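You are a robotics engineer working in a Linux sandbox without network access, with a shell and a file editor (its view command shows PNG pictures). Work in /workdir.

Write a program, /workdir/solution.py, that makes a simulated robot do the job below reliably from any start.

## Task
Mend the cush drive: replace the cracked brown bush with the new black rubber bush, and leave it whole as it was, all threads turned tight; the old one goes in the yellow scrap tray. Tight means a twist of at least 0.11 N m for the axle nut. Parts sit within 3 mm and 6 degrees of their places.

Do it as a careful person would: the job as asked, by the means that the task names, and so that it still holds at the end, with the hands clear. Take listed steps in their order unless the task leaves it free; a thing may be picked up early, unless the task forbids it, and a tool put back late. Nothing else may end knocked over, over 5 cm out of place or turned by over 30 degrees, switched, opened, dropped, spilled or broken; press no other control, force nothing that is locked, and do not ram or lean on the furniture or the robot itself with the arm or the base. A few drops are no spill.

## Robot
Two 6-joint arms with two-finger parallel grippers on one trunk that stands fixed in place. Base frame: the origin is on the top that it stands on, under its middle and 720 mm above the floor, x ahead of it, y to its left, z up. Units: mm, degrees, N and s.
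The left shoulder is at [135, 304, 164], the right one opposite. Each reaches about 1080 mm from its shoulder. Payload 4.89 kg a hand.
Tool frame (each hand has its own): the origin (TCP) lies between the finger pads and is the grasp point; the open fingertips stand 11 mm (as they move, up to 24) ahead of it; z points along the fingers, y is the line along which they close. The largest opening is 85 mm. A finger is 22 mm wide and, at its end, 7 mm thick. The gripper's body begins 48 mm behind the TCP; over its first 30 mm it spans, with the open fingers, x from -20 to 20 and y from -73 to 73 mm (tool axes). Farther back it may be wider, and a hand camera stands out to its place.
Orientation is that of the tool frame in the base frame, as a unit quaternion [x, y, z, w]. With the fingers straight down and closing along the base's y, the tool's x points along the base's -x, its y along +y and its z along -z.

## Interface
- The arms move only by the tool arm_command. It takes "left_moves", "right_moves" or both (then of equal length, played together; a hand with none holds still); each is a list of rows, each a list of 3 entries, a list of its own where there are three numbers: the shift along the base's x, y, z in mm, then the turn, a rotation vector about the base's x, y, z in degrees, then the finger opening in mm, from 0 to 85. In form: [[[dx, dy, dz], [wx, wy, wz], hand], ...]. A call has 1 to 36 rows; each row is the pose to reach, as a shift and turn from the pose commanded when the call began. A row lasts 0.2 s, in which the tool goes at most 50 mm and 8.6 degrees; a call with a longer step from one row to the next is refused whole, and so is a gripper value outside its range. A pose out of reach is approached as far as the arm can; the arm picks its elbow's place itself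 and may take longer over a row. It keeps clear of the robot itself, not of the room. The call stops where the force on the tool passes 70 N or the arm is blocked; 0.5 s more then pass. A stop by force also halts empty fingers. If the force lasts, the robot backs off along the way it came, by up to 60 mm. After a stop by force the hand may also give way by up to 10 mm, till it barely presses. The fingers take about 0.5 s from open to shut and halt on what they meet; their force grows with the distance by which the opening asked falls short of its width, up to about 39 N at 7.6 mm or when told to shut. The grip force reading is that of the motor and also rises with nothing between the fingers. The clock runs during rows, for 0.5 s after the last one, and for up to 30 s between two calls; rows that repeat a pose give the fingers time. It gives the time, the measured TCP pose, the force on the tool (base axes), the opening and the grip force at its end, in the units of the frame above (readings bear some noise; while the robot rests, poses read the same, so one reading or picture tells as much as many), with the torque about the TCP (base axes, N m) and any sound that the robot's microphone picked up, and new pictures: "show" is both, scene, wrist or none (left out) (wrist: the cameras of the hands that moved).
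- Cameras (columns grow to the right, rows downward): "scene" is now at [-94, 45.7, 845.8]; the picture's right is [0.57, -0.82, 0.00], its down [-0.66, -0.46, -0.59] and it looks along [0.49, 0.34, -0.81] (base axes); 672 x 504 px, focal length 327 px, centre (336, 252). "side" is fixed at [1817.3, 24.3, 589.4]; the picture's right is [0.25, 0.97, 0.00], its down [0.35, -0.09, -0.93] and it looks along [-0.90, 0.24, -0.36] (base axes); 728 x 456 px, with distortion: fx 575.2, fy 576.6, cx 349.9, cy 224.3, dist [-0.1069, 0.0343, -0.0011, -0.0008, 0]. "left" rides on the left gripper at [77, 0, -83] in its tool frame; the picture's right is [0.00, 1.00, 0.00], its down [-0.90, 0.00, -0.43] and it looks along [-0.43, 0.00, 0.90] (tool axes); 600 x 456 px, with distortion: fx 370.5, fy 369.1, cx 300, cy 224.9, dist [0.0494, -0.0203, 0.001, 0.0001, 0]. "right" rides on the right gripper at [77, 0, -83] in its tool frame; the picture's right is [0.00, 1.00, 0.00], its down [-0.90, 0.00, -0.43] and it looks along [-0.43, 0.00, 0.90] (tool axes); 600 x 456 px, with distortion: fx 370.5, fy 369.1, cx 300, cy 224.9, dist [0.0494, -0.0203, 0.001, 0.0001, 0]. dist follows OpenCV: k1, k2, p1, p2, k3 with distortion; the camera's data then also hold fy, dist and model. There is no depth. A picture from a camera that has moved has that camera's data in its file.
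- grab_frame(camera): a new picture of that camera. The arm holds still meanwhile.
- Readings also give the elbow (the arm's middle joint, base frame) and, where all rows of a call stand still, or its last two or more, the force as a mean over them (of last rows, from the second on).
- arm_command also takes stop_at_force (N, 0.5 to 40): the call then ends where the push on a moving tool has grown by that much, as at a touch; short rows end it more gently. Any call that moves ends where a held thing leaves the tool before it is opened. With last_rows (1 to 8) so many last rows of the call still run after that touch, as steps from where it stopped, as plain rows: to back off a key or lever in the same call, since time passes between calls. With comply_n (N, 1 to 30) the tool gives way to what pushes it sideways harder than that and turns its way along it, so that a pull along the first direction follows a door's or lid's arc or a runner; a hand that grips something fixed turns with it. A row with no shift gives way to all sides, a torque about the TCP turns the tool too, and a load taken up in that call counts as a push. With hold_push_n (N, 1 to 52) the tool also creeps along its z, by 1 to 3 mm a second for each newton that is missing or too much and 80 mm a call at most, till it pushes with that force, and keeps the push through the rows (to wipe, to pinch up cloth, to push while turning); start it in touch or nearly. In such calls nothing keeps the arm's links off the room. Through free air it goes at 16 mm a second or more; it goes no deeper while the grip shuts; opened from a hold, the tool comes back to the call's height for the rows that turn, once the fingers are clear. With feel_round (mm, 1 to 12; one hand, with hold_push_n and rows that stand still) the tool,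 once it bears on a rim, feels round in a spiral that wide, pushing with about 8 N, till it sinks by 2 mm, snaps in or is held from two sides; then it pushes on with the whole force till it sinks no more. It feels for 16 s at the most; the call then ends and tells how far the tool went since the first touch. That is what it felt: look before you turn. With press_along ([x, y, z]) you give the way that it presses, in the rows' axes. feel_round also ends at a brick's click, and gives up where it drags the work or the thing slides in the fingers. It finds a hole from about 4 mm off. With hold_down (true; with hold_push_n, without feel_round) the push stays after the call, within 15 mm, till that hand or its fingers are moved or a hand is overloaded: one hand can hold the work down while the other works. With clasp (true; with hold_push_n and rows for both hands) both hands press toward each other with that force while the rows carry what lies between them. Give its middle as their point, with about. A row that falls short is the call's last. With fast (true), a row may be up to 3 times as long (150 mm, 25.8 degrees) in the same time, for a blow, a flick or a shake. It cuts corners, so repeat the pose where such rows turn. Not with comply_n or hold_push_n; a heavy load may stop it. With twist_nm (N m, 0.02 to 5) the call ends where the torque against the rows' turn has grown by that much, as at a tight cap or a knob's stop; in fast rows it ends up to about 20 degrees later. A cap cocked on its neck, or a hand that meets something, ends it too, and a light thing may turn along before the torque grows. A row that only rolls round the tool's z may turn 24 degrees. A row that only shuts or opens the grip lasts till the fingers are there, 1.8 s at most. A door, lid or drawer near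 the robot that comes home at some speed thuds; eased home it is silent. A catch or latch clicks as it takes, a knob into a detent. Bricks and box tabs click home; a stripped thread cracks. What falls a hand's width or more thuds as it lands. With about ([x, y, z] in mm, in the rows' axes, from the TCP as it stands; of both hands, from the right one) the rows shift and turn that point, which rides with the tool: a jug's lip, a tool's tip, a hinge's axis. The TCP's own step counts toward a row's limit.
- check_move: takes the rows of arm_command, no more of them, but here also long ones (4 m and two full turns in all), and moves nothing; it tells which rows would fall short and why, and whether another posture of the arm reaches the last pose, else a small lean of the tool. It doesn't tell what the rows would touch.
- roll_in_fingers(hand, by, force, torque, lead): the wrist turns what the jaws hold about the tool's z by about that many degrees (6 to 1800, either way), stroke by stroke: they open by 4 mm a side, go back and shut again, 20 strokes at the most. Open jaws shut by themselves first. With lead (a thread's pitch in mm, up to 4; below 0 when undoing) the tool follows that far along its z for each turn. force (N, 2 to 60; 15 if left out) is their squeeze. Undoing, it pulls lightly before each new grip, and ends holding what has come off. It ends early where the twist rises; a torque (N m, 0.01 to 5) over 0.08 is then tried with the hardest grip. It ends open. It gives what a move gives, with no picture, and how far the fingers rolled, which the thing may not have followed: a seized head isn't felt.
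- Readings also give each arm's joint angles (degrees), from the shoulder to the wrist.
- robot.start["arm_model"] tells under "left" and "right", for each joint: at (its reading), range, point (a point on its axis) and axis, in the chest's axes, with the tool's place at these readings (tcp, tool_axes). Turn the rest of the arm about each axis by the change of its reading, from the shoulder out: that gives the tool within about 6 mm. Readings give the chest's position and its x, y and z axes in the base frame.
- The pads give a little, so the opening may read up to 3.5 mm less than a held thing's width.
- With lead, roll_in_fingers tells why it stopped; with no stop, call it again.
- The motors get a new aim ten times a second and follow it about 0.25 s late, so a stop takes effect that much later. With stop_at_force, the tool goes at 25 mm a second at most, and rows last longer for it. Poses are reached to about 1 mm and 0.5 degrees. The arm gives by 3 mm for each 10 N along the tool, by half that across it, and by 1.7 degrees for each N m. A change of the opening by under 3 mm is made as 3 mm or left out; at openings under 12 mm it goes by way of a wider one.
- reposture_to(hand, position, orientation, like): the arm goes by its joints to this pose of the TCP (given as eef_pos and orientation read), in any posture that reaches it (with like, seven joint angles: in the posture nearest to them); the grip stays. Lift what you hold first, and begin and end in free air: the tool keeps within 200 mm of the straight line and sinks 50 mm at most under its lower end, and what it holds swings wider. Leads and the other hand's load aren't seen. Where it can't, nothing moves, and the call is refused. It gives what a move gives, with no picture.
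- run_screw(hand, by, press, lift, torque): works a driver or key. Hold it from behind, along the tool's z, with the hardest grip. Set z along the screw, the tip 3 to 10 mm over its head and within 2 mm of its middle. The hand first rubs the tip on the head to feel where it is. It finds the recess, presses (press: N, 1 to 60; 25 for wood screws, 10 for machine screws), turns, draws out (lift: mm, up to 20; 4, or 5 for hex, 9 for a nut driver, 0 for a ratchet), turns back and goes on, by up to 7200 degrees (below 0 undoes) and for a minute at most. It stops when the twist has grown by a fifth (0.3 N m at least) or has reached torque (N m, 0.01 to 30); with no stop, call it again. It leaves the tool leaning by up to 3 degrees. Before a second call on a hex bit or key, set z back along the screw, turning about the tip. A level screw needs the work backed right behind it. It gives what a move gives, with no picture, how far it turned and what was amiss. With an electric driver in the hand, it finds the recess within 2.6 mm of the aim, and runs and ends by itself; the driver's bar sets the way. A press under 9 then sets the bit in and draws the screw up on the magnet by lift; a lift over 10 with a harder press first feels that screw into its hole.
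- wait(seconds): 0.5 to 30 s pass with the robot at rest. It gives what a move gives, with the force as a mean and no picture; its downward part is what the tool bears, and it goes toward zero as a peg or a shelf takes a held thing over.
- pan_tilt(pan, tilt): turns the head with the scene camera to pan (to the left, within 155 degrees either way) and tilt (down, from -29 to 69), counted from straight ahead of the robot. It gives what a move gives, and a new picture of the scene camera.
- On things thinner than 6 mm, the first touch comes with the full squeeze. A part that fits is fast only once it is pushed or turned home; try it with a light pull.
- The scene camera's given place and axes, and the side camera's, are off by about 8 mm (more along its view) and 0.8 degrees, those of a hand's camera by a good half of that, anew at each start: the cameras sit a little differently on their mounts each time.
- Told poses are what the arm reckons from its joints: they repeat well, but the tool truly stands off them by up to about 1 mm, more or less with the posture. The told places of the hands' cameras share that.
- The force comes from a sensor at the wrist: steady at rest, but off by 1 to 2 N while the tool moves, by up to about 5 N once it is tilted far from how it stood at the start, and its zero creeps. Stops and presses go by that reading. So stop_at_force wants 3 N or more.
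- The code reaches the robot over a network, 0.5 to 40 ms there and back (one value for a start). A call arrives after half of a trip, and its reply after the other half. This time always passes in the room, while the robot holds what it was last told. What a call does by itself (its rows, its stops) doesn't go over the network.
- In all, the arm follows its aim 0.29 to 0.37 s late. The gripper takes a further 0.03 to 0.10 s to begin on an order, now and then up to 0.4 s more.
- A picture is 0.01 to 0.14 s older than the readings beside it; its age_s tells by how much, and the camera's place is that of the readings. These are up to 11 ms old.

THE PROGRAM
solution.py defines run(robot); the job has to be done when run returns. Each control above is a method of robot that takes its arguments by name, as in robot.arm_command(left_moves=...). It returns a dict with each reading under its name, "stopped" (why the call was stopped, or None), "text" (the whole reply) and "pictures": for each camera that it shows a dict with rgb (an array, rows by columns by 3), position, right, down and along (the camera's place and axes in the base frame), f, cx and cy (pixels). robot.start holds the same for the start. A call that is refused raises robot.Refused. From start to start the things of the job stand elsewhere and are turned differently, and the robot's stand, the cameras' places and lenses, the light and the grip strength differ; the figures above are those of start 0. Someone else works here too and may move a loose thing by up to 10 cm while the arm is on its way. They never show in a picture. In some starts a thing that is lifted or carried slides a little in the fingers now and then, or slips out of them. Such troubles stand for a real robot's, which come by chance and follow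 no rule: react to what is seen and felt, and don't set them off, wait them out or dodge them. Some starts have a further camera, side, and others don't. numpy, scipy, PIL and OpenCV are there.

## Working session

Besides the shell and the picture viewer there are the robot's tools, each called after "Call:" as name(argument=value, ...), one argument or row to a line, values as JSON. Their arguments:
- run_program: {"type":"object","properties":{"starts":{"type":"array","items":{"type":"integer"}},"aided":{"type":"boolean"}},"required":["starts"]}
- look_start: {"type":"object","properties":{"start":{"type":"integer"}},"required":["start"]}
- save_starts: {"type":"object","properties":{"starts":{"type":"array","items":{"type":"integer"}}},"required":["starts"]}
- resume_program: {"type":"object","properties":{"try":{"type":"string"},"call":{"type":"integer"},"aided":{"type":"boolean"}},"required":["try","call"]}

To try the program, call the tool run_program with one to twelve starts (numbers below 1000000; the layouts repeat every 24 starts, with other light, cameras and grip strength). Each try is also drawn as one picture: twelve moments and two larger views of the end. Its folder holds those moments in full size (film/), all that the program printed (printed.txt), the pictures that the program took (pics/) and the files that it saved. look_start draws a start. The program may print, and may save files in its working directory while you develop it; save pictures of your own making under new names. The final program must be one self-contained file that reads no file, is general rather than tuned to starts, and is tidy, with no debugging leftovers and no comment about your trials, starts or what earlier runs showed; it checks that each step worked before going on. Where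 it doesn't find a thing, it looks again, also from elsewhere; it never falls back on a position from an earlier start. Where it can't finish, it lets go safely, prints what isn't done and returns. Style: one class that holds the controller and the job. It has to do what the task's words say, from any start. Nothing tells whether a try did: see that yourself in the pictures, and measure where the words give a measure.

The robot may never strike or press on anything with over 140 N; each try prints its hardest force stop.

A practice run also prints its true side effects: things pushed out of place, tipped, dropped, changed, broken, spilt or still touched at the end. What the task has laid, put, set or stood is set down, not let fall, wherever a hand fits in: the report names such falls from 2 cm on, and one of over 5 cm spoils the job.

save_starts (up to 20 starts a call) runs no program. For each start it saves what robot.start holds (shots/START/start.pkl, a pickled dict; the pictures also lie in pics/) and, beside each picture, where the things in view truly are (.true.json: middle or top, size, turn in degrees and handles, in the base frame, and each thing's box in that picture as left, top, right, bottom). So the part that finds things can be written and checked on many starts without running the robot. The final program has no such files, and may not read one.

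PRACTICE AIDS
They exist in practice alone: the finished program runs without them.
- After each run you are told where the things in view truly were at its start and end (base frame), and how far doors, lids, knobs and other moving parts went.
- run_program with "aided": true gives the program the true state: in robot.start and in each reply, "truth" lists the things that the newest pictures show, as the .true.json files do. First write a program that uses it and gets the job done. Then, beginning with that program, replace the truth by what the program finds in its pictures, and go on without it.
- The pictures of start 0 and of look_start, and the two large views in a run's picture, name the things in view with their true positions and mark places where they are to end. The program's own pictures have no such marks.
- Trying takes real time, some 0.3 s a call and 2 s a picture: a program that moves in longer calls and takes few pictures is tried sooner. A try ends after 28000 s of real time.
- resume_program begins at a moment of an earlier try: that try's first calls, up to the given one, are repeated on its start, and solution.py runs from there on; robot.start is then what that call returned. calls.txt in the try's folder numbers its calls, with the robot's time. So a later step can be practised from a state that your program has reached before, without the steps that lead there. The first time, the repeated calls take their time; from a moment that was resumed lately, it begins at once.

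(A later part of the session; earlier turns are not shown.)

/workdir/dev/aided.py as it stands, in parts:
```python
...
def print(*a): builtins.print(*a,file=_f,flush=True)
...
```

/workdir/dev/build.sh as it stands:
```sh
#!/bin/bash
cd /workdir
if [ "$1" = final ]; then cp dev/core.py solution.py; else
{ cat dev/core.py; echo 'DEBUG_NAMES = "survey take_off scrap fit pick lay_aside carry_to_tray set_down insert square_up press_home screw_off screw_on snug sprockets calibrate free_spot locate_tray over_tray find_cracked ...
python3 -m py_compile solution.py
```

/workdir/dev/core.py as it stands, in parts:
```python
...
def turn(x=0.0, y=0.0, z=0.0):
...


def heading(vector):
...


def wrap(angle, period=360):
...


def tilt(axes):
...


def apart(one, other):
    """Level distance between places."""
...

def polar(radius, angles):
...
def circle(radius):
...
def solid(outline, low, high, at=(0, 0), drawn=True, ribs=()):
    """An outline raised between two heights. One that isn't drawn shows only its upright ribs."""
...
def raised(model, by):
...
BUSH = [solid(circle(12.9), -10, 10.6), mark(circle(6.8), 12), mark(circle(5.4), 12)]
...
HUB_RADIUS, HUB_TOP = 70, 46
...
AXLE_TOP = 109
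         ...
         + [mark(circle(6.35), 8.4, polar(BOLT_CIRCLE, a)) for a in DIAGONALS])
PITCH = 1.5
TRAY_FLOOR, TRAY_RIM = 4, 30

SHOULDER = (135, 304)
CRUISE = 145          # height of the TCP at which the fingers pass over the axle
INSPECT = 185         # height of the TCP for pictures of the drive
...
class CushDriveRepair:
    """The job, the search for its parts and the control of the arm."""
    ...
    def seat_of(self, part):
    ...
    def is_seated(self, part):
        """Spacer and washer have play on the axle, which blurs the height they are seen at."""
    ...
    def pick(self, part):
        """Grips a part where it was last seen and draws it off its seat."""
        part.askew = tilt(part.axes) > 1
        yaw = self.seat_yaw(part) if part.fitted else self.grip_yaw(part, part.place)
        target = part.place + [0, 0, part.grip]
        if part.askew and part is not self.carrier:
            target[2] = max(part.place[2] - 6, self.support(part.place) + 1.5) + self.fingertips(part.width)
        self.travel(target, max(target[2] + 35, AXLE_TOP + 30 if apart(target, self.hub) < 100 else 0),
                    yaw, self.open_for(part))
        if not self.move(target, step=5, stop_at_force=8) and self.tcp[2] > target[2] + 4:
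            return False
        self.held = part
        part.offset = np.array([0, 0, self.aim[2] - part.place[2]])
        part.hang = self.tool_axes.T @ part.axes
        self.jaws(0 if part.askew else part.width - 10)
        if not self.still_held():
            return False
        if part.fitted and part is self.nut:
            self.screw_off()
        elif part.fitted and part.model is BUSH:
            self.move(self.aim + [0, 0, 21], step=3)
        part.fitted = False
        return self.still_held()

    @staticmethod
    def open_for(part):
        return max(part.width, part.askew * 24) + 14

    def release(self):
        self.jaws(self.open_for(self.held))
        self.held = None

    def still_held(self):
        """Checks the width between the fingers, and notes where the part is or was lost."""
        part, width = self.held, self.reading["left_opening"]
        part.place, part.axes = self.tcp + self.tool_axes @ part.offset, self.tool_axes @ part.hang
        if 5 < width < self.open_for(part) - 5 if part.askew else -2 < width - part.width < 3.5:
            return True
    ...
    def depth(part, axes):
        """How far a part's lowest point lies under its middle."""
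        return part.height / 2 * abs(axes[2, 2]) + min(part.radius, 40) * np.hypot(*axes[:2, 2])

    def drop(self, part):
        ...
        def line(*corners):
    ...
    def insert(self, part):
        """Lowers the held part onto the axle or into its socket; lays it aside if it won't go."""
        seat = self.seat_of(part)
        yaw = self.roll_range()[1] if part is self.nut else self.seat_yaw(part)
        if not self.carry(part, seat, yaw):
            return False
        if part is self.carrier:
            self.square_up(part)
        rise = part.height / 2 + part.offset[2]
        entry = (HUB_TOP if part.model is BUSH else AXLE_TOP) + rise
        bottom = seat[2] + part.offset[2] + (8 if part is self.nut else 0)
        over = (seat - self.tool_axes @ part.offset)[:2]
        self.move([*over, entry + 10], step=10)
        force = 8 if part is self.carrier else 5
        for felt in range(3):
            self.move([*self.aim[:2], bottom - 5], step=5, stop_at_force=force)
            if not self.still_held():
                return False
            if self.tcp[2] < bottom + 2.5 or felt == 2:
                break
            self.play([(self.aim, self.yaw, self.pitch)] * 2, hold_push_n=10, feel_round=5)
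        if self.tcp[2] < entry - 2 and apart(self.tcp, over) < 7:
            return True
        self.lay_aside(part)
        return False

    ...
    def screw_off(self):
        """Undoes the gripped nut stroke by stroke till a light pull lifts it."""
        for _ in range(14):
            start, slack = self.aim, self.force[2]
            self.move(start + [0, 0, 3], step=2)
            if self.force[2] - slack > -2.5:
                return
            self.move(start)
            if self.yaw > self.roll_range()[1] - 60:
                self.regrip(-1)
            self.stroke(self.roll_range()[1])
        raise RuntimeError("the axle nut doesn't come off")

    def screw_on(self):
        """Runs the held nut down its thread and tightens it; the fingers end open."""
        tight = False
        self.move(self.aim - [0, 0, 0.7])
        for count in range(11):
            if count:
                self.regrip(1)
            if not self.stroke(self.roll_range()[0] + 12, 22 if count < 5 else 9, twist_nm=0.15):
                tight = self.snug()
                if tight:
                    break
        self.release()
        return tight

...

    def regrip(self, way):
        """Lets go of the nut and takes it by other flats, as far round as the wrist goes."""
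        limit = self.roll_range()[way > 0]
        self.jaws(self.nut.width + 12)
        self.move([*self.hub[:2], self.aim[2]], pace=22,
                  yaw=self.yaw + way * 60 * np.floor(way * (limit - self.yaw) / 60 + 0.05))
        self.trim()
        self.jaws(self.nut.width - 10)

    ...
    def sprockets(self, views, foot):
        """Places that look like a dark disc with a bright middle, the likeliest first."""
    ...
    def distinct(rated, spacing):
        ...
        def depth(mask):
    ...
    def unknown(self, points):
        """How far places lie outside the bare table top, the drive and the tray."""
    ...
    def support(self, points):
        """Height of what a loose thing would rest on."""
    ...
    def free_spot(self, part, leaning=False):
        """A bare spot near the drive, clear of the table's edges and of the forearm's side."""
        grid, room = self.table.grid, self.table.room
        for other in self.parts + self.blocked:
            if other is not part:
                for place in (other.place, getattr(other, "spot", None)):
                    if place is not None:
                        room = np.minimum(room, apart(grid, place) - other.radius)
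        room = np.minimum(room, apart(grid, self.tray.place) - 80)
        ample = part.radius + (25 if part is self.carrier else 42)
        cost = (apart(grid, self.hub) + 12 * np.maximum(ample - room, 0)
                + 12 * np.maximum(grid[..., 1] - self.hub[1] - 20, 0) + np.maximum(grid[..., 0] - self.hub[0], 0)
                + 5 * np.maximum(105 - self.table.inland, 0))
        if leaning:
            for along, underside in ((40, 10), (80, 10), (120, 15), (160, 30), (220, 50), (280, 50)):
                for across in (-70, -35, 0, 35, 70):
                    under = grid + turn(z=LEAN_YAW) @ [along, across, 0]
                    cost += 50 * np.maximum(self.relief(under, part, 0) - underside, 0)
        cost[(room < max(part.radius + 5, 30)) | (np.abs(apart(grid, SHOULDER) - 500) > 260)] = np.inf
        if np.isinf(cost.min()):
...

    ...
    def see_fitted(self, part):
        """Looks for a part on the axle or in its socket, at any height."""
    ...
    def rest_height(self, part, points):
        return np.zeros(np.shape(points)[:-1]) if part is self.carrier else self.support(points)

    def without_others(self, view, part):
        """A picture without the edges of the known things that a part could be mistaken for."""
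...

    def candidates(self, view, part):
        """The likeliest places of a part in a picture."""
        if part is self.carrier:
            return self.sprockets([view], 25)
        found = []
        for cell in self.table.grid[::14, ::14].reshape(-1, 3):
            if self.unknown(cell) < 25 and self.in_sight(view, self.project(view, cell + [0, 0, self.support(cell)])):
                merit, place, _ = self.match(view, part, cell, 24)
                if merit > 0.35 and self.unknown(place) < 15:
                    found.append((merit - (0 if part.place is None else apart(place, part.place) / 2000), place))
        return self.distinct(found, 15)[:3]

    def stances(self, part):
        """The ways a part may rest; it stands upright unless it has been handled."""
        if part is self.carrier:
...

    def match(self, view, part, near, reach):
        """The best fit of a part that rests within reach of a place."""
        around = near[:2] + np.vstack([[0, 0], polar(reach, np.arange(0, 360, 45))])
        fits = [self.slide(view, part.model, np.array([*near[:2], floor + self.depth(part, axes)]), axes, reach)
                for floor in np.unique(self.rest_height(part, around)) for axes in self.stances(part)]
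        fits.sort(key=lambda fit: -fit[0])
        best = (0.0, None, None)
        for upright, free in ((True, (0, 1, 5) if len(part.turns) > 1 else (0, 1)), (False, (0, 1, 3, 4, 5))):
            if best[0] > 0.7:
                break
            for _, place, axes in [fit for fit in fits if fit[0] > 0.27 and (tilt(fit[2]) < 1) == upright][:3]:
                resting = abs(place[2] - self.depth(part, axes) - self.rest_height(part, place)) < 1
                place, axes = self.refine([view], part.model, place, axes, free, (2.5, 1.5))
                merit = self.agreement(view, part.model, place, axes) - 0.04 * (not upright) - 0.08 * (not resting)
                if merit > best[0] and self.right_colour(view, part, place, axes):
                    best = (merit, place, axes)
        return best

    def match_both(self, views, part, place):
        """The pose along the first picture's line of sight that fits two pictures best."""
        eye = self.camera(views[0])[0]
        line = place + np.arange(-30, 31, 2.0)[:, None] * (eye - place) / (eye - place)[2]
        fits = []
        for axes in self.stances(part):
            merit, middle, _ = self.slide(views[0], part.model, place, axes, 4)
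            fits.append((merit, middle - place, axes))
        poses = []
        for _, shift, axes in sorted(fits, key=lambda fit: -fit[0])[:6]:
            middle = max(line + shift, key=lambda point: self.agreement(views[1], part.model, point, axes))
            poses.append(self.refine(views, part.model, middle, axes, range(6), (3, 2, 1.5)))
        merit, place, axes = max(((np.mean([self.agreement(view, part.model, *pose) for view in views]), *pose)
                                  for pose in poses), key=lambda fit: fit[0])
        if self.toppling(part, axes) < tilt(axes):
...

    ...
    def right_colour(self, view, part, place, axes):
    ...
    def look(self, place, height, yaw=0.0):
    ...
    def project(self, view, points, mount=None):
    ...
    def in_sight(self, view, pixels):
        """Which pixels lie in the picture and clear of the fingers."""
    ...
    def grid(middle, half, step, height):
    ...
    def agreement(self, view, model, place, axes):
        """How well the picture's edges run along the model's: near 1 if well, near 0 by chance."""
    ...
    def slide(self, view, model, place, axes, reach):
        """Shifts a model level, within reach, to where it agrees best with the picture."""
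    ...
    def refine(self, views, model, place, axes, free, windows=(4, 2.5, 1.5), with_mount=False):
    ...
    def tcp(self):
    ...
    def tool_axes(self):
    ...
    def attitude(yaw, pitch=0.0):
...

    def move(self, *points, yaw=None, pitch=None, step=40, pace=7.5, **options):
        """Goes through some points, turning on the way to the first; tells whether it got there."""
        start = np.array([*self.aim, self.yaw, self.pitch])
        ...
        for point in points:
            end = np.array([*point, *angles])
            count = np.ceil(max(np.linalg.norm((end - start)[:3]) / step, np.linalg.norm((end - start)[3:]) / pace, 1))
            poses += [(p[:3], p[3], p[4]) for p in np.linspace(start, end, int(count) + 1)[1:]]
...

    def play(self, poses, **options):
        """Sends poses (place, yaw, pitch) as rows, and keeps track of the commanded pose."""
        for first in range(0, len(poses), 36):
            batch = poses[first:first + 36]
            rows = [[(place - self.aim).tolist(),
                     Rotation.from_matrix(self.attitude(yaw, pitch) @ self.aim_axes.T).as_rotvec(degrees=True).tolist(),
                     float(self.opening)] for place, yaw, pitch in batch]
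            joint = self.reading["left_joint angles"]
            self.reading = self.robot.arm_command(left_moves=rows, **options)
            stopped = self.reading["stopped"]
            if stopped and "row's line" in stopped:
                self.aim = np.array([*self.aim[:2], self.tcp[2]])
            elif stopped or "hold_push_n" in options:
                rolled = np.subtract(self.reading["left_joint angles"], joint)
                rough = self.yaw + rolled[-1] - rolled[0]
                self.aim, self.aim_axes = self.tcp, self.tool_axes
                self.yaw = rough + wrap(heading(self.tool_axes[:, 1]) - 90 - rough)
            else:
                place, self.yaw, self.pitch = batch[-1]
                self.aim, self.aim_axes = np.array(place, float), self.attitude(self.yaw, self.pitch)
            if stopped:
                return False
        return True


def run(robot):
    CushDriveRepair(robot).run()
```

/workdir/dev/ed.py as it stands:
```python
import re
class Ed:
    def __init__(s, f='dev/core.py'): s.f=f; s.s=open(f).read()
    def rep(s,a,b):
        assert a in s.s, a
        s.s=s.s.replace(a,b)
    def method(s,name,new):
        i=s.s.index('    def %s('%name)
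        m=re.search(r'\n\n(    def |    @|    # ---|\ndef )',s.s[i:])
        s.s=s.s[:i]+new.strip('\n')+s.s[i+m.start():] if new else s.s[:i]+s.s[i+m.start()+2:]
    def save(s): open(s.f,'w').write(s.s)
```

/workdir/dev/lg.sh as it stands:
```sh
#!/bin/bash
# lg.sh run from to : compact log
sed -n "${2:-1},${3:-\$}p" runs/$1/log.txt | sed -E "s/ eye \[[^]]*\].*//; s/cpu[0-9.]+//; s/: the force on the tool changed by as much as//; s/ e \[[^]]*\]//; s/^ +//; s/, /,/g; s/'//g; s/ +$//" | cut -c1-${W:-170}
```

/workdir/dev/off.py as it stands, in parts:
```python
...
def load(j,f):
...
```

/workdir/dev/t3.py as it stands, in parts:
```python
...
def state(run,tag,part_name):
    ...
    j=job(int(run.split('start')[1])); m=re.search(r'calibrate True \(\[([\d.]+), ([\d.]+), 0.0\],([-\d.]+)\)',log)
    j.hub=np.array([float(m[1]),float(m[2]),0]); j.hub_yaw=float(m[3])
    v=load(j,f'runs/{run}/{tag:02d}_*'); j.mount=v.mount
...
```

View /workdir/tmp/a.png

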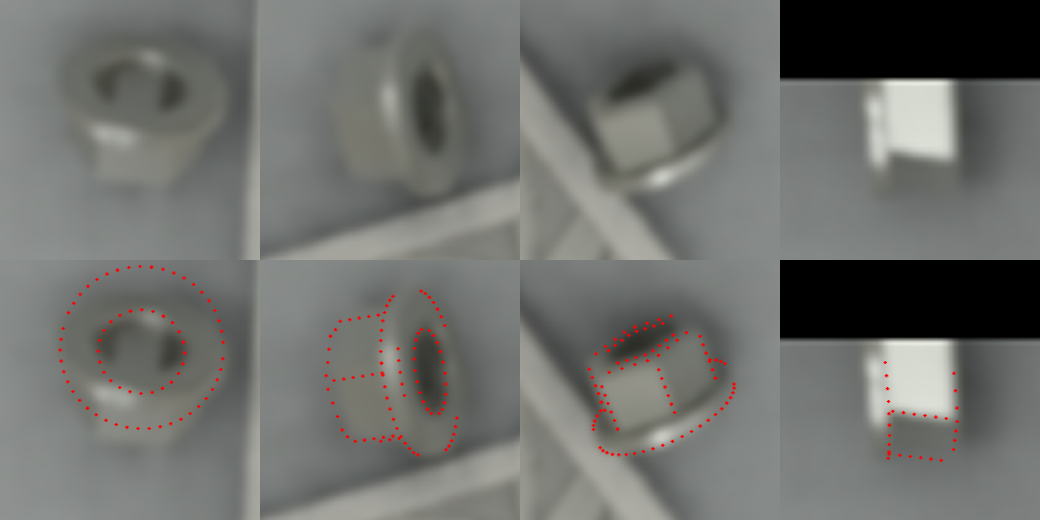

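```bash
cd /workdir; n=$(grep -n "PIC v40" runs/016_start32/log.txt | cut -d: -f1); sed -n "$n,$((n+32))p" runs/016_start32/log.txt | sed -E "s/^ +//; s/, /,/g; s/\(nut.*//" | cut -c1-260; tail -5 runs/016_start35/calls.txt | cut -c1-400
```

```text
PIC v40 eye [0.8 1.3 0.2] ('nut',[530.0,477.0,10.0],94.0,110) ('bush',[925.0,375.0,16.0],45.0,0) ('tray',[920.0,375.0,15.0],0.0,0)
match (v40,axle nut,[664.6,301.5,19.9],15)
-> match (0.17,[673.8,312.7,19.9],yaw-117.3 tilt108)  cpu0.5
-> see_loose False ([647.4,372.9,98.1],yaw-167.6 tilt1,False) cpu0.6
see_loose (axle nut,[980.4,375.0,14.8])
. 451.1 [955.8,369.5,144.6] y0.0 e [-24.6  -5.5  -0.4] F [0.1,-0.3,0.1] Tz 0.01 o 85.1   
PIC v41 eye [0.2 0.4 0.2] ('nut',[530.0,477.0,10.0],94.0,110) ('bush',[925.0,375.0,16.0],45.0,0) ('tray',[920.0,375.0,15.0],0.0,0)
match (v41,axle nut,[980.4,375.0,14.8],15)
-> match (0.29,[986.7,375.2,13.3],yaw-179.4 tilt116)  cpu0.4
-> see_loose False ([647.4,372.9,98.1],yaw-167.6 tilt1,False) cpu0.4
see_loose (axle nut,[982.3,334.3,17.3])
. 452.4 [956.3,367.2,144.2] y0.0 e [-26.   32.9  -0.8] F [0.5,-0.1,0.0] Tz 0.0 o 85.1   
PIC v42 eye [ 0.1 -0.1  0.1] ('nut',[530.0,477.0,10.0],94.0,110) ('bush',[925.0,375.0,16.0],45.0,0) ('tray',[920.0,375.0,15.0],0.0,0)
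match (v42,axle nut,[982.3,334.3,17.3],15)
-> match (0.20,[983.1,332.9,6.0],yaw104.3 tilt167)  cpu0.3
-> see_loose False ([647.4,372.9,98.1],yaw-167.6 tilt1,False) cpu0.4
. 453.7 [954.8,368.0,154.2] y0.0 e [ -1.5   0.8 -95.8] F [0.5,0.3,-0.4] Tz 0.0 o 85.1   
. 458.6 [646.0,373.5,154.4] y150.0 e [ -1.4   0.6 -95.6] F [0.6,-0.7,0.2] Tz 0.01 o 85.1   
PIC v43 eye [-0.4  2.4  0.1] ('nut',[530.0,477.0,10.0],94.0,110) ('bush',[925.0,375.0,16.0],45.0,0) ('tray',[920.0,375.0,15.0],0.0,0)
candidates (v43,axle nut)
-> candidates ([533.1,474.9,13.3],[639.2,473.2,13.3],[592.8,436.5,79.0])  cpu16.7
see_loose (axle nut,[533.1,474.9,13.3])
. 476.5 [645.8,373.5,186.0] y150.0 e [-0.2  0.4  0. ] F [0.8,0.5,0.1] Tz -0.01 o 85.1   
. 481.4 [532.6,475.1,185.9] y0.0 e [-0.5  0.2 -0.1] F [1.0,-0.3,-0.6] Tz -0.01 o 85.1   
PIC v44 eye [0.3 0.1 0.1] ('nut',[530.0,477.0,10.0],94.0,110) ('bush',[925.0,375.0,16.0],45.0,0) ('tray',[920.0,375.0,15.0],0.0,0)
match (v44,axle nut,[533.1,474.9,13.3],15)
-> match (0.44,[525.6,478.4,6.0],yaw128.8 tilt175)  cpu0.2
. 482.6 [532.7,475.1,194.8] y0.0 e [-0.2  0.1 -0.2] F [0.9,0.6,-0.5] Tz -0.01 o 85.1   
. 485.5 [525.5,478.6,186.1] y70.0 e [-0.1  0.2  0.1] F [0.6,-0.3,-0.1] Tz 0.01 o 85.1   
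PIC v45 eye [0.6 1.4 0. ] ('nut',[530.0,477.0,10.0],94.0,110) ('bush',[925.0,375.0,16.0],45.0,0) ('tray',[920.0,375.0,15.0],0.0,0)
match_both ((v44,v45),axle nut,[525.6,478.4,6.0])
-> match_both (0.40,[526.5,478.7,3.7],yaw104.1 tilt173)  cpu0.4
-> see_loose False ([647.4,372.9,98.1],yaw-167.6 tilt1,False) cpu0.7
13 24.6 s arm_command
14 24.6 s grab_frame
15 28.3 s arm_command
16 30.8 s arm_command
17 30.8 s grab_frame
```

```bash
cd /workdir; cat runs/01[346]_start*/log.txt | grep -E "^ *\. " | sed -E 's/.* o [0-9.]+ //; s/\{[^}]*\}//; s/[-0-9.]+/N/g' | sort | uniq -c | sort -rn | cut -c1-200; python3 - <<'E'
import glob,re
for f in sorted(glob.glob('runs/01[346]_start*/log.txt')):
    L=open(f).read().split('\n'); out=[]
    for i,l in enumerate(L):
        m=re.match(r' *(set_down|insert) \((\w+ )?(\w+)',l)
        if m:
            for k in L[i+1:i+9]:
                if 'stop_at_force' in k:
                    out.append('%s:%s'%(m[1][0]+m[3][:2],re.search(r', ([\d.]+)\]',k)[1])); break
    if out: print(f.split('/')[1],' '.join(out))
E
```

```text
   3505   
    102  row N : the force on the tool changed by as much as  
     97  row N : the force on the tool changed by as much as w 
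     17  row N : it sank and bears again, or is held from two  ['the left tool went since the first touch: [N, N, N]']
     16   ['heard: pop']
     15  row N : the torque grew by the amount asked; the comm 
     14   ['heard: snap']
      2  row N : the held thing left the tool; the commanded  
      1  row N : the held thing left the tool; the commanded p 
      1  row N : the force on the tool changed by as much as w ['heard: snap']
      1  row N : it sank and bears again, or is held from two  ['the left tool went since the first touch: [N, N, N]', 'heard: snap']
013_start1 snu:29.6 swa:24.9 ssp:25.8 sca:48.2 sbu:43.5 ibu:83.0 isp:103.2 iwa:114.7 inu:132.2
013_start5 snu:29.7 swa:24.8 ssp:25.7 sca:48.6 sbu:43.2 ibu:83.0 isp:103.4 iwa:114.8 inu:132.8
014_start0 snu:29.7 swa:24.2 ssp:25.8 sca:48.4 sbu:43.4 ibu:71.5 isp:103.5 iwa:114.9 inu:132.5
014_start10 snu:29.5 swa:24.7 ssp:25.5 sca:48.4 sbu:43.0 ibu:82.8 isp:102.6 iwa:133.1 inu:132.0
014_start11 snu:30.2 swa:24.8 ssp:25.6 sca:48.5 sbu:43.3 ibu:82.1 ica:89.8 isp:103.4 iwa:114.3 inu:132.5
014_start12 snu:29.9 swa:24.5 ssp:26.0 sca:48.6 sbu:43.5 ibu:82.3 ica:89.6 isp:102.8 iwa:114.9 inu:132.3
014_start13 snu:29.6 swa:24.4 ssp:25.8 sca:47.8 sbu:43.3 ibu:83.4 isp:103.3 iwa:114.5 inu:132.2
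014_start2 snu:29.2 swa:24.3 ssp:25.5 sca:48.4 sbu:43.6 ibu:83.1 ica:89.8 isp:103.5 iwa:114.3 inu:132.5
014_start3 snu:29.5 swa:24.8 ssp:25.8 sca:48.4 sbu:43.6 ibu:83.4 ica:90.0 isp:102.8 iwa:113.5 inu:132.5
014_start4 snu:29.6 swa:24.1 sca:47.6 sbu:43.6 ibu:83.2 ica:90.6 isp:102.9 iwa:114.8 inu:131.8
014_start6 snu:29.5 swa:24.2 ssp:25.2 sca:48.5 sbu:43.3 ibu:83.1 isp:103.3 iwa:114.3 inu:132.0
014_start7 snu:29.4 swa:24.5 ssp:25.6 sca:47.9 sbu:43.3 ibu:73.0 ica:89.4 isp:103.4 iwa:114.4 inu:132.6
014_start8 swa:25.0 ssp:25.8 sca:60.0 sca:68.3 sca:66.7 sca:51.8
014_start9 snu:29.7 swa:25.1 ssp:26.2 sca:48.1 sbu:43.6 ibu:83.6 ica:90.0 isp:103.3 iwa:114.4 inu:132.5
016_start30 snu:29.1 swa:24.4 ssp:25.6 sca:48.3 sbu:43.2 ibu:82.9 ica:89.4 isp:102.7 iwa:114.3 inu:132.8
016_start32 snu:29.0 swa:24.7 ssp:25.2 sca:48.1 sbu:43.5 ibu:72.8 ica:90.0 isp:103.3 iwa:113.9 inu:136.6
016_start33 snu:29.4 swa:24.5 ssp:26.2 sca:48.2 sbu:43.3 ibu:73.3 ica:119.4 isp:103.4 iwa:113.8 inu:132.4
```

```bash
cd /workdir; n=$(grep -n "insert (sprocket carrier)" runs/016_start33/log.txt | cut -d: -f1); W=220 dev/lg.sh 016_start33 $n $((n+16)); for d in runs/01[346]_start*; do grep -h -A4 "^ *square_up" $d/log.txt | grep -- "-> square_up" | sed "s|^ *|${d#runs/} |"; done | cut -c1-70 | paste - - 
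```

```text
insert (sprocket carrier)
. 282.5 [522.6,416.4,96.8] y1.3 F [0.1,0.4,-5.7] Tz 0.0 o 44.1
. 285.3 [699.9,374.8,167.3] y-0.1 F [0.5,-0.1,-5.5] Tz 0.0 o 44.1
square_up (sprocket carrier)
PIC v27
. 286.9 [699.7,375.0,167.5] y-0.4 F [0.3,0.4,-5.7] Tz 0.0 o 44.1
-> square_up None [0.2,-0.2,30.4]
. 287.8 [699.7,375.0,167.5] y-0.4 F [0.4,0.3,-5.5] Tz 0.0 o 44.1
. 290.8 [700.6,375.2,119.4] y-0.4 F [1.0,0.6,-4.4] Tz 0.01 o 44.1 {stop_at_force: 8} row 12
. 295.6 [700.2,374.6,89.3] y-0.6 F [0.1,0.3,-4.6] Tz 0.04 o 44.1 {hold_push_n: 10,feel_round: 5} row 2 : it sank and bears again,or is held from two  [the left tool went since the first touch: [-0.4,-0.4,-30.2]]
. 296.7 [700.3,374.6,89.3] y-0.6 F [0.0,0.6,-4.7] Tz 0.01 o 44.1 {stop_at_force: 8} row 1  w
-> insert True
. 298.1 [700.2,374.6,89.2] y-0.6 F [-0.2,0.4,0.3] Tz 0.02 o 58.5
see_fitted (sprocket carrier)
. 299.5 [700.1,374.6,184.9] y-0.6 F [1.0,0.7,-0.3] Tz -0.01 o 58.5
. 300.6 [700.2,374.6,184.7] y0.0 F [0.7,0.4,-0.3] Tz 0.0 o 85.1
PIC v28
013_start1 -> square_up None [0.0, 0.0, 31.0] cpu0.8	013_start5 -> square_up None [-0.0, 0.2, 30.8] cpu0.7
014_start0 -> square_up None [0.0, -0.1, 30.9] cpu0.7	014_start10 -> square_up None [-0.4, 0.0, 30.0] cpu0.7
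014_start11 -> square_up None [-0.1, -0.1, 30.8] cpu0.7	014_start12 -> square_up None [0.0, 0.0, 30.4] cpu0.7
014_start13 -> square_up None [0.2, 0.0, 30.8] cpu0.7	014_start2 -> square_up None [-0.1, 0.0, 30.6] cpu0.7
014_start3 -> square_up None [-0.0, 0.2, 30.8] cpu0.7	014_start4 -> square_up None [-0.2, -0.2, 31.2] cpu0.6
014_start6 -> square_up None [0.1, -0.1, 31.0] cpu0.6	014_start7 -> square_up None [-0.0, 0.0, 30.3] cpu0.7
014_start9 -> square_up None [0.4, 0.0, 30.8] cpu0.6	016_start30 -> square_up None [0.7, 0.0, 30.4] cpu0.7
016_start32 -> square_up None [-0.2, -0.0, 30.8] cpu0.8	016_start33 -> square_up None [0.2, -0.2, 30.4] cpu0.8
```

```bash
cd /workdir; python3 - <<'E'
import sys; sys.path.insert(0,'dev')
from ed import Ed
e=Ed()
e.rep("SHOULDER = (135, 304)\n","""ARM_AXIS = np.array([60, 420])
REACH = ([0, 145, 300, 400, 500], [915, 888, 826, 765, 680])    # heights, and the reach from the axis
""")
e.rep("np.abs(apart(grid, SHOULDER) - 500) > 260","np.abs(apart(grid, ARM_AXIS) - 570) > 260")
e.rep("PITCH = 1.5\n","PITCH, THREAD = 1.5, 8\n")
e.rep("(8 if part is self.nut else 0)","(THREAD if part is self.nut else 0)")
e.rep("""            end = np.array([*point, *angles])
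""","""            end = np.array([*self.within_reach(point), *angles])
""")
e.rep("""    def move(self, *points,""","""    @staticmethod
    def within_reach(point):
        share = min(np.interp(point[2], *REACH) / apart(point, ARM_AXIS), 1)
        return [*ARM_AXIS + share * (point[:2] - ARM_AXIS), point[2]]

    def move(self, *points,""")
e.method("play",'''
    def play(self, poses, **options):
        """Sends poses (place, yaw, pitch) as rows; tells whether they ran without a stop."""
        def turn_to(yaw, pitch):
            return Rotation.from_matrix(self.attitude(yaw, pitch) @ self.aim_axes.T).as_rotvec(degrees=True)

        for first in range(0, len(poses), 30):
            batch = poses[first:first + 30]
            lag = turn_to(self.yaw, self.pitch)
            rows = [(np.zeros(3), lag * share) for share in np.linspace(0, 1, int(np.linalg.norm(lag) / 7 + 1.86))[1:]]
            rows += [(place - self.aim, turn_to(yaw, pitch)) for place, yaw, pitch in batch]
            joints = self.reading["left_joint angles"]
            self.reading = self.robot.arm_command(
                left_moves=[[shift.tolist(), twist.tolist(), float(self.opening)] for shift, twist in rows], **options)
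            self.follow(batch[-1], np.subtract(self.reading["left_joint angles"], joints), "hold_push_n" in options)
            if self.reading["stopped"]:
                return False
        return True

    def follow(self, pose, rolled, pushed):
        """Keeps track of the commanded pose, which the next call's rows count from."""
        stopped = self.reading["stopped"]
        if stopped and "row's line" in stopped:
            self.aim = np.array([*self.aim[:2], self.tcp[2]])
        elif stopped or pushed or np.linalg.norm(self.tcp - pose[0]) > 10:
            rough = self.yaw + rolled[-1] - rolled[0]
            self.aim, self.aim_axes = self.tcp, self.tool_axes
            self.yaw = rough + wrap(heading(self.tool_axes[:, 1]) - 90 - rough)
            self.pitch = pose[2]
        else:
            self.aim, self.yaw, self.pitch = np.array(pose[0], float), pose[1], pose[2]
            self.aim_axes = self.attitude(self.yaw, self.pitch)
''')
e.rep('''        """Goes through some points, turning on the way to the first; tells whether it got there."""''','''        """Goes through some points, turning on the way to the first; tells whether nothing stopped it."""''')
# pick: reach check
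e.rep("""                    yaw, self.open_for(part))
        if not self.move(target""","""                    yaw, self.open_for(part))
        if apart(self.tcp, target) > 25:
            raise RuntimeError(f"the {part.name} is out of reach")
        if not self.move(target""")
# depth
e.rep("""        return part.height / 2 * abs(axes[2, 2]) + min(part.radius, 40) * np.hypot(*axes[:2, 2])
""","""        lean, rise = np.hypot(*axes[:2, 2]), part.height / 2 * axes[2, 2]
        return max(min(part.radius, 45) * lean + rise, min(part.radius, part.width / 2) * lean - rise)
""")
# rest height
e.rep("""        return np.zeros(np.shape(points)[:-1]) if part is self.carrier else self.support(points)
""","""        \"\"\"Only a small part that has been in the hand may rest on anything but the table.\"\"\"
        return self.support(points) * (part is not self.carrier and part.hang is not None)
""")
e.method("candidates",'''
    def candidates(self, view, part):
        """The likeliest places of a part in a picture."""
        if part is self.carrier:
            return self.sprockets([view], 25)
        found = []
        cells = self.table.grid[::14, ::14].reshape(-1, 3)
        cells = cells[(self.unknown(cells) < 40) & (apart(cells, ARM_AXIS) < REACH[1][0])]
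        for cell in cells[self.in_sight(view, self.project(view, np.c_[cells[:, :2], self.rest_height(part, cells)]))]:
            merit, place, _ = self.match(view, part, cell, 24)
            if merit > 0.35 and self.unknown(place) < 30:
                found.append((merit - (0 if part.place is None else apart(place, part.place) / 2000), place))
        return self.distinct(found, 15)[:3]
''')
e.method("match",'''
    def match(self, view, part, near, reach):
        """The best fit of a part that rests within reach of a place."""
        def floors(place, within):
            return np.unique(self.rest_height(part, place[:2] + np.vstack([[0, 0], polar(within, np.arange(0, 360, 45))])))

        fits = []
        for floor in floors(near, reach):
            for axes in self.stances(part):
                fit = self.slide(view, part.model, np.array([*near[:2], floor + self.depth(part, axes)]), axes, reach)
                if fit[0] > 0.27 and floor in floors(fit[1], 8):
                    fits.append(fit)
        fits.sort(key=lambda fit: -fit[0])
        best = (0.0, None, None)
        for upright, free in ((True, (0, 1, 5) if len(part.turns) > 1 else (0, 1)), (False, (0, 1, 3, 4, 5))):
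            for _, place, axes in [fit for fit in fits if (tilt(fit[2]) < 1) == upright][:3]:
                place, axes = self.refine([view], part.model, place, axes, free, (2.5, 1.5))
                merit = self.agreement(view, part.model, place, axes) - 0.04 * (not upright)
                if merit > best[0] and self.right_colour(view, part, place, axes):
                    best = (merit, place, axes)
            if best[0] > 0.7:
                break
        return best
''')
e.rep("""        line = place + np.arange(-30, 31, 2.0)[:, None] * (eye - place) / (eye - place)[2]
        fits = []
        for axes in self.stances(part):
            merit, middle, _ = self.slide(views[0], part.model, place, axes, 4)
            fits.append((merit, middle - place, axes))
        poses = []
        for _, shift, axes in sorted(fits, key=lambda fit: -fit[0])[:6]:
            middle = max(line + shift, key=lambda point: self.agreement(views[1], part.model, point, axes))
            poses.append(self.refine(views, part.model, middle, axes, range(6), (3, 2, 1.5)))
""","""        line = np.arange(-30, 31, 2.0)[:, None] * (eye - place) / (eye - place)[2]
        fits = [self.slide(views[0], part.model, place, axes, 8) for axes in self.stances(part)]
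        pairs = []
        for merit, middle, axes in sorted(fits, key=lambda fit: -fit[0])[:30]:
            merits = [self.agreement(views[1], part.model, point, axes) for point in middle + line]
            pairs.append((merit + max(merits), middle + line[np.argmax(merits)], axes))
        poses = [self.refine(views, part.model, middle, axes, range(6), (3, 2, 1.5))
                 for _, middle, axes in sorted(pairs, key=lambda pair: -pair[0])[:6]]
""")
# nut that has slid in the fingers
e.rep("""        force = 8 if part is self.carrier else 5
        for felt in range(3):""","""        force, caught = 8 if part is self.carrier else 5, False
        for felt in range(3):""")
e.rep("""            if self.tcp[2] < bottom + 2.5 or felt == 2:
                break
            self.play([(self.aim, self.yaw, self.pitch)] * 2, hold_push_n=10, feel_round=5)
        if self.tcp[2] < entry - 2 and apart(self.tcp, over) < 7:
""","""            if self.tcp[2] < bottom + 2.5 or caught or felt == 2:
                break
            self.play([(self.aim, self.yaw, self.pitch)] * 2, hold_push_n=10, feel_round=5)
            caught = part is self.nut and "held from two" in self.reading["text"]
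        if (caught or self.tcp[2] < entry - 2) and apart(self.tcp, over) < 7:
""")
e.rep("""        tight = False
        self.move(self.aim - [0, 0, 0.7])
""","""        tight, start = False, self.nut.seat + THREAD + self.nut.grip
        if self.tcp[2] > start + 1.5:
            self.regrip(1, start)
        self.move(self.aim - [0, 0, 0.7])
""")
e.rep("""                self.regrip(1)
""","""                self.regrip(1, self.aim[2])
""")
e.rep("""                self.regrip(-1)
""","""                self.regrip(-1, self.aim[2])
""")
e.rep("def regrip(self, way):","def regrip(self, way, height):")
e.rep("self.move([*self.hub[:2], self.aim[2]], pace=22,","self.move([*self.hub[:2], height], pace=22,")
e.save()
E
grep -n "row's line" runs/014_start0/*.txt | head -2; cat > dev/t7.py <<'E'
from t6 import *
ims=[]
for run,tags,name in [('016_start32',(44,45),'nut'),('016_start32',(53,54),'nut'),('015_start15',(9,10),'nut'),('015_start16',(9,10),'nut'),('015_start14',(29,30),'nut'),('015_start8',(24,25),'old_bush'),('015_start17',(21,22),'old_bush')]:
    j,v,part=state(run,tags[0],name); v2=load(j,f'runs/{run}/{tags[1]:02d}_*'); vs=[j.without_others(x,part) for x in (v,v2)]
    t=time.time(); m,p,a=j.match(vs[0],part,part.place if tags[0]!=53 else np.array([689.4,498.7,13.3]),15)
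    if p is None: print(run,'none'); continue
    m2,p2,a2=j.match_both(vs,part,p)
    print(run,tags,part.place,part.tt,round(m,2),np.round(p,1),round(tilt(a)),'|',round(m2,2),np.round(p2,1),round(tilt(a2)),'%.1fs'%(time.time()-t))
E
python3 dev/t7.py
```

```text
016_start32 (44, 45) [530. 477.  10.] 110 0.43 [523.6 478.9   6. ] 176 | 0.48 [530.  477.3   3.6] 110 1.5s
016_start32 (53, 54) [530. 477.  10.] 110 0.48 [692.6 502.2   9.9] 102 | 0.28 [693.6 499.2   2.9] 108 1.4s
015_start15 (9, 10) [740. 353.  76.] 110 0.25 [740.5 353.5  75.6] 110 | 0.41 [741.3 352.6  76.5] 104 1.4s
015_start16 (9, 10) [674. 351.  76.] 20 0.41 [674.  351.8  76.5] 22 | 0.4 [674.3 352.8  74.8] 15 1.4s
015_start14 (29, 30) [756. 366.  76.] 110 0.6 [756.6 367.   75.6] 113 | 0.58 [756.6 366.7  75.2] 111 1.8s
015_start8 (24, 25) [725. 346.  53.] 43 0.49 [730.9 344.5  59. ] 89 | 0.61 [725.4 346.3  51.2] 42 1.2s
015_start17 (21, 22) [880. 366.  17.] 90 0.62 [881.4 365.   17. ] 96 | 0.68 [883.2 362.5   3.8] 88 1.2s
```

```bash
cd /workdir; grep -h -- "-> match" runs/016_start32/log.txt | tail -42 | sed -E 's/^ *-> //; s/cpu.*//; s/, /,/g' | paste - - 
```

```text
match (0.32,[504.1,266.1,12.0],yaw0.0 tilt0)  	match (0.87,[497.7,266.9,12.0],yaw0.0 tilt0)  
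match (0.83,[387.7,362.5,6.0],yaw28.4 tilt0)  	match (0.97,[570.7,273.0,3.5],yaw0.0 tilt0)  
match (0.91,[414.3,302.6,6.0],yaw0.0 tilt0)  	match (0.92,[517.2,386.1,18.0],yaw0.0 tilt0)  
match (0.79,[924.4,374.6,16.0],yaw0.0 tilt0)  	match (0.88,[497.8,266.9,12.0],yaw0.0 tilt0)  
match (0.91,[517.2,386.6,18.0],yaw0.0 tilt0)  	match (0.91,[414.3,302.7,6.0],yaw0.0 tilt0)  
match (0.98,[570.8,273.0,3.5],yaw0.0 tilt0)  	match (0.83,[387.6,362.4,6.0],yaw30.1 tilt0)  
match (0.00,None,None)  	match (0.17,[673.8,312.7,19.9],yaw-117.3 tilt108)  
match (0.29,[986.7,375.2,13.3],yaw-179.4 tilt116)  	match (0.20,[983.1,332.9,6.0],yaw104.3 tilt167)  
match (0.44,[525.6,478.4,6.0],yaw128.8 tilt175)  	match_both (0.40,[526.5,478.7,3.7],yaw104.1 tilt173)  
match (0.00,None,None)  	match (0.00,None,None)  
match (0.22,[623.5,301.8,19.9],yaw93.7 tilt103)  	match (0.24,[635.5,388.9,19.9],yaw167.2 tilt114)  
match (0.26,[870.7,335.9,10.0],yaw43.3 tilt168)  	match (0.35,[692.0,499.9,13.3],yaw88.2 tilt106)  
match_both (0.26,[692.3,500.0,20.0],yaw92.1 tilt112)  	match (0.00,None,None)  
match (0.20,[636.6,366.9,13.3],yaw-174.3 tilt113)  	match (0.21,[845.4,504.4,10.8],yaw12.8 tilt23)  
match (0.00,None,None)  	match (0.00,None,None)  
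match (0.23,[633.9,372.9,19.9],yaw-179.0 tilt116)  	match (0.23,[625.3,449.9,17.4],yaw139.6 tilt27)  
match (0.20,[744.3,411.8,12.6],yaw37.1 tilt167)  	match (0.00,None,None)  
```

```bash
cd /workdir; python3 - <<'E'
import sys; sys.path.insert(0,'dev')
from ed import Ed
e=Ed()
e.rep("if merit < 0.33:","if merit < 0.25:")
e.rep("if merit < 0.44:","if merit < 0.37:")
e.rep("""        if tilt(axes) < 10:
            axes = turn(z=heading(axes[:, 0]))
            standing = self.rest_height(part, place) + part.height / 2
            place[2] = standing if abs(place[2] - standing) < 2.5 else place[2]
        return merit, place, axes
""","""        if tilt(axes) < 10:
            axes = turn(z=heading(axes[:, 0]))
        resting = self.rest_height(part, place) + self.depth(part, axes)
        if -15 < place[2] - resting < 3:
            place, axes = self.refine(views, part.model, np.array([*place[:2], resting]), axes, (0, 1), (3, 2))
        return merit, place, axes
""")
e.save()
E
python3 dev/t7.py
cat > dev/t8.py <<'E'
from t3 import *
import collections
R=collections.defaultdict(list)
for run in sorted(glob.glob('runs/01[46]_start*')):
    run=run[5:]
    fs=sorted(glob.glob(f'runs/{run}/*_see_fitted_*.pkl'))
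    if len(fs)<8: continue
    j,v,part=state(run,8,'nut')
    for f in fs:
        b=f.split('/')[-1][:-4]; name=b.split('_')[3]
        if name=='bush': continue
        v=load(j,f); j.look=lambda *a: v
        order=['carrier','spacer','washer','nut']
        top=[t for t in v.truth if 'centre' in t and apart(t['centre'],j.hub)<3]
        top=max(top,key=lambda t:t['centre'][2])['name'].split()[-1] if top else None
        if top!=name: continue
        for n in order[order.index(name):][:2]:
            sc=[]; 
            def ag(*a): sc.append(CushDriveRepair.agreement(j,*a)); return sc[-1]
            j.agreement=ag
            ok=j.see_fitted(getattr(j,n)); R[n,n==name].append(round(float(sc[-1] if ok else max(sc)),2))
for k,v in sorted(R.items()): print(k,sorted(v)[:10] if k[1] else sorted(v)[::-1][:10])
E
python3 dev/t8.py
```

```text
016_start32 (44, 45) [530. 477.  10.] 110 0.43 [523.6 478.9   6. ] 176 | 0.48 [529.5 477.5   9.9] 110 1.4s
016_start32 (53, 54) [530. 477.  10.] 110 0.48 [692.6 502.2   9.9] 102 | 0.28 [692.7 498.5   9.9] 108 1.3s
015_start15 (9, 10) [740. 353.  76.] 110 0.25 [740.5 353.5  75.6] 110 | 0.41 [741.3 352.5  75.8] 104 1.5s
015_start16 (9, 10) [674. 351.  76.] 20 0.41 [674.  351.8  76.5] 22 | 0.4 [674.4 352.9  74.6] 15 1.5s
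015_start14 (29, 30) [756. 366.  76.] 110 0.6 [756.6 367.   75.6] 113 | 0.58 [756.6 366.6  75.7] 111 1.4s
015_start8 (24, 25) [725. 346.  53.] 43 0.49 [730.9 344.5  59. ] 89 | 0.61 [725.3 346.8  63.6] 42 1.1s
015_start17 (21, 22) [880. 366.  17.] 90 0.62 [881.4 365.   17. ] 96 | 0.68 [881.9 363.7  17.5] 88 1.0s
('carrier', True) [0.48, 0.49, 0.62, 0.63, 0.66, 0.72, 0.83, 0.83, 0.83, 0.84]
('nut', False) [0.34, 0.34, 0.33, 0.33, 0.33, 0.33, 0.33, 0.33, 0.32, 0.32]
('nut', True) [0.53, 0.53, 0.6, 0.61, 0.64, 0.68, 0.73, 0.73, 0.74, 0.74]
('spacer', False) [0.45, 0.4, 0.38, 0.34, 0.33, 0.32, 0.32, 0.32, 0.32, 0.31]
('spacer', True) [0.33, 0.44, 0.46, 0.51, 0.52, 0.52, 0.54, 0.55, 0.57, 0.57]
('washer', False) [0.67, 0.64, 0.63, 0.63, 0.63, 0.63, 0.62, 0.62, 0.62, 0.62]
('washer', True) [0.5, 0.53, 0.78, 0.79, 0.8, 0.81, 0.82, 0.82, 0.83, 0.83]
```

```bash
cd /workdir; sed -i 's/if -15 < place\[2\] - resting < 3/if -9 < place[2] - resting < 3/' dev/core.py; sed -i 's/^for k,v in sorted(R.items()).*//; s/R\[n,n==name\].append(round(float(sc\[-1\] if ok else max(sc)),2))/x=round(float(sc[-1] if ok else max(sc)),2); R[n,n==name].append((x,run[2:]+":"+b[:2]))/' dev/t8.py; cat >> dev/t8.py <<'E'
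for k,v in sorted(R.items()): print(k,*(sorted(v)[:7] if k[1] else sorted(v)[::-1][:4]))
E
python3 dev/t8.py
```

```text
('carrier', True) (0.48, '6_start33:14') (0.49, '6_start33:28') (0.62, '6_start30:26') (0.63, '6_start30:15') (0.66, '6_start32:31') (0.72, '6_start32:20') (0.83, '4_start4:16')
('nut', False) (0.34, '6_start30:30') (0.34, '4_start2:29') (0.33, '6_start33:32') (0.33, '6_start30:11')
('nut', True) (0.53, '6_start33:08') (0.53, '6_start33:34') (0.6, '6_start30:32') (0.61, '6_start32:14') (0.64, '6_start30:09') (0.68, '4_start10:08') (0.73, '4_start13:08')
('spacer', False) (0.45, '6_start30:26') (0.4, '6_start33:14') (0.38, '6_start33:28') (0.34, '4_start2:14')
('spacer', True) (0.33, '6_start32:33') (0.44, '6_start33:12') (0.46, '6_start33:30') (0.51, '4_start13:12') (0.52, '4_start3:12') (0.52, '6_start30:28') (0.54, '4_start13:27')
('washer', False) (0.67, '6_start30:28') (0.64, '6_start30:13') (0.63, '4_start13:27') (0.63, '4_start12:12')
('washer', True) (0.5, '6_start33:10') (0.53, '6_start33:32') (0.78, '6_start30:11') (0.79, '4_start9:32') (0.8, '6_start32:35') (0.81, '6_start30:30') (0.82, '4_start4:31')
```

```bash
cd /workdir; python3 - <<'E'
s=open('dev/t3.py').read()
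s=s.replace("    j.hub=np.array(","""    ds=[pickle.load(open(f,'rb')) for f in sorted(glob.glob(f'runs/{run}/0*.pkl'))]
    if int(run.split('start')[1])>23:
        j.lens_place=np.median([(np.array(d['pic']['position'])-d['tcp'])@d['R'] for d in ds],0)
        j.lens_axes=np.median([np.array([d['pic'][k] for k in ('right','down','along')])@d['R'] for d in ds],0)
    j.hub=np.array(""",1)
open('dev/t3.py','w').write(s)
E
python3 dev/t8.py; python3 dev/t7.py | head -2
```

```text
('carrier', True) (0.81, '6_start33:14') (0.82, '6_start33:28') (0.83, '4_start4:16') (0.83, '4_start9:14') (0.83, '4_start9:28') (0.84, '4_start13:14') (0.84, '4_start4:27')
('nut', False) (0.34, '4_start2:29') (0.33, '4_start13:10') (0.33, '4_start12:32') (0.33, '4_start0:32')
('nut', True) (0.64, '6_start32:14') (0.68, '4_start10:08') (0.73, '4_start13:08') (0.73, '4_start3:31') (0.74, '4_start13:34') (0.74, '4_start6:08') (0.75, '4_start6:31')
('spacer', False) (0.37, '6_start33:14') (0.36, '6_start30:15') (0.35, '6_start33:28') (0.35, '6_start32:20')
('spacer', True) (0.51, '4_start13:12') (0.52, '4_start3:12') (0.54, '4_start13:27') (0.57, '4_start4:29') (0.59, '4_start4:12') (0.59, '6_start32:33') (0.59, '6_start33:12')
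('washer', False) (0.64, '6_start30:28') (0.63, '6_start33:30') (0.63, '6_start33:12') (0.63, '4_start13:27')
('washer', True) (0.79, '4_start9:32') (0.79, '6_start32:35') (0.8, '6_start33:10') (0.82, '4_start4:31') (0.82, '4_start9:10') (0.83, '4_start13:29') (0.83, '4_start2:29')
016_start32 (44, 45) [530. 477.  10.] 110 0.4 [525.4 479.    6. ] 175 | 0.42 [530.4 477.8   9.8] 108 1.5s
016_start32 (53, 54) [530. 477.  10.] 110 0.27 [692.6 500.3   9.9] 109 | 0.29 [693.4 498.6   9.9] 109 1.5s
```

```bash
cd /workdir; python3 - <<'E'
import sys; sys.path.insert(0,'dev')
from ed import Ed
e=Ed()
e.method("see_fitted",'''
    def see_fitted(self, part):
        """Looks for a part on the axle or in its socket, at any height, if need be from two sides."""
        seat = self.seat_of(part)
        if part.model is BUSH:
            height, side = CRUISE, wrap(heading(part.socket) + 90, 180)
            post, reach = solid(circle(16), 0, HUB_TOP, drawn=False), 14
        else:
            height, side = INSPECT, 0
            post, reach = solid(circle(6), 0, AXLE_TOP, drawn=False), min(AXLE_TOP + 4 - seat[2], 20)
        turns = self.hub_yaw + np.arange(-10, 11, 2.5) if part is self.carrier else part.turns
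        part.fitted = False
        for yaw in (side, side - np.copysign(150, side)):
            view = self.look(seat, height, yaw)
            for rises in (np.arange(-2, 3), np.arange(3, reach)):
                poses = [(part.model + raised([post], -seat[2] - rise), seat + [0, 0, rise], turn(z=spin))
                         for rise in rises for spin in turns]
                model, place, axes = max(poses, key=lambda pose: self.agreement(view, *pose))
                place, axes = self.refine([view], model, place, axes, (2, 5) if len(turns) > 1 else (2,), (2, 1.5))
                if self.agreement(view, model, place, axes) > 0.45 and self.right_colour(view, part, place, axes):
                    part.place, part.axes, part.fitted = place, axes, True
                    if self.is_seated(part):
                        part.place[2] = seat[2]
                    return True
        return False
''')
e.save()
E
cat > dev/t9.py <<'E'
from t3 import *
for s in (24,25,26,27,28,29,31,34,35):
    run=f'016_start{s}'
    j,v,part=state(run,6,'new_bush'); true=part.place; part.place=None; part.hang=None
    out=[]
    for tag in (1,2,4,5,6):
        v=load(j,f'runs/{run}/{tag:02d}_*'); t=time.time()
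        out.append([np.round(p[:2]).astype(int).tolist() for p in j.candidates(j.without_others(v,part),part)])
    print(s,true,out,'%.1fs'%(time.time()-t))
E
python3 dev/t9.py
```

```text
24 [795. 260.  12.] [[[802, 258]], [[796, 260]], [], [[797, 257]], [[797, 255]]] 0.3s
25 [735. 251.  12.] [[[740, 243]], [[739, 243], [634, 435]], [], [[739, 245]], [[728, 250], [629, 442]]] 0.3s
26 [556. 406.  12.] [[[558, 407]], [], [[551, 407]], [], [[553, 403]]] 0.3s
27 [428. 442.  12.] [[[430, 437]], [[634, 438]], [], [], []] 0.3s
28 [585. 341.  12.] [[[581, 349], [622, 364], [564, 351]], [[628, 363], [626, 496]], [[581, 334]], [], [[593, 341]]] 0.3s
29 [520. 324.  12.] [[[519, 321]], [], [[519, 323]], [], []] 0.3s
31 [435. 372.  12.] [[[437, 373]], [[635, 309]], [], [], []] 0.3s
34 [481. 336.  12.] [[[484, 335]], [[636, 442]], [[477, 339]], [], []] 0.3s
35 [513. 382.  12.] [[[509, 384], [614, 313]], [], [[522, 379]], [], [[524, 384]]] 0.3s
```

```bash
cd /workdir; python3 - <<'E'
import sys; sys.path.insert(0,'dev')
from ed import Ed
e=Ed()
e.rep("""        \"\"\"Only a small part that has been in the hand may rest on anything but the table.\"\"\"
        return self.support(points) * (part is not self.carrier and part.hang is not None)
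""","""        return self.support(points) * (part is not self.carrier)
""")
e.rep("for floor in floors(near, reach):","for floor in [0] if part.hang is None else floors(near, reach):")
e.save()
E
python3 dev/t9.py; dev/build.sh dbg
```

```text
24 [795. 260.  12.] [[[802, 258]], [[796, 260]], [], [[797, 257]], [[797, 255]]] 0.2s
25 [735. 251.  12.] [[[740, 243]], [[739, 243]], [], [[739, 245]], [[728, 250]]] 0.1s
26 [556. 406.  12.] [[[558, 407]], [], [[551, 407]], [], [[553, 403]]] 0.2s
27 [428. 442.  12.] [[[430, 437]], [], [], [], []] 0.1s
28 [585. 341.  12.] [[[581, 349], [622, 364], [564, 351]], [[628, 363], [626, 496]], [[581, 334]], [], [[593, 341]]] 0.2s
29 [520. 324.  12.] [[[519, 321]], [], [[519, 323]], [], []] 0.1s
31 [435. 372.  12.] [[[437, 373]], [], [], [], []] 0.1s
34 [481. 336.  12.] [[[484, 335]], [], [[477, 339]], [], []] 0.1s
35 [513. 382.  12.] [[[509, 384], [614, 313]], [], [[522, 379]], [], [[524, 384]]] 0.2s
```

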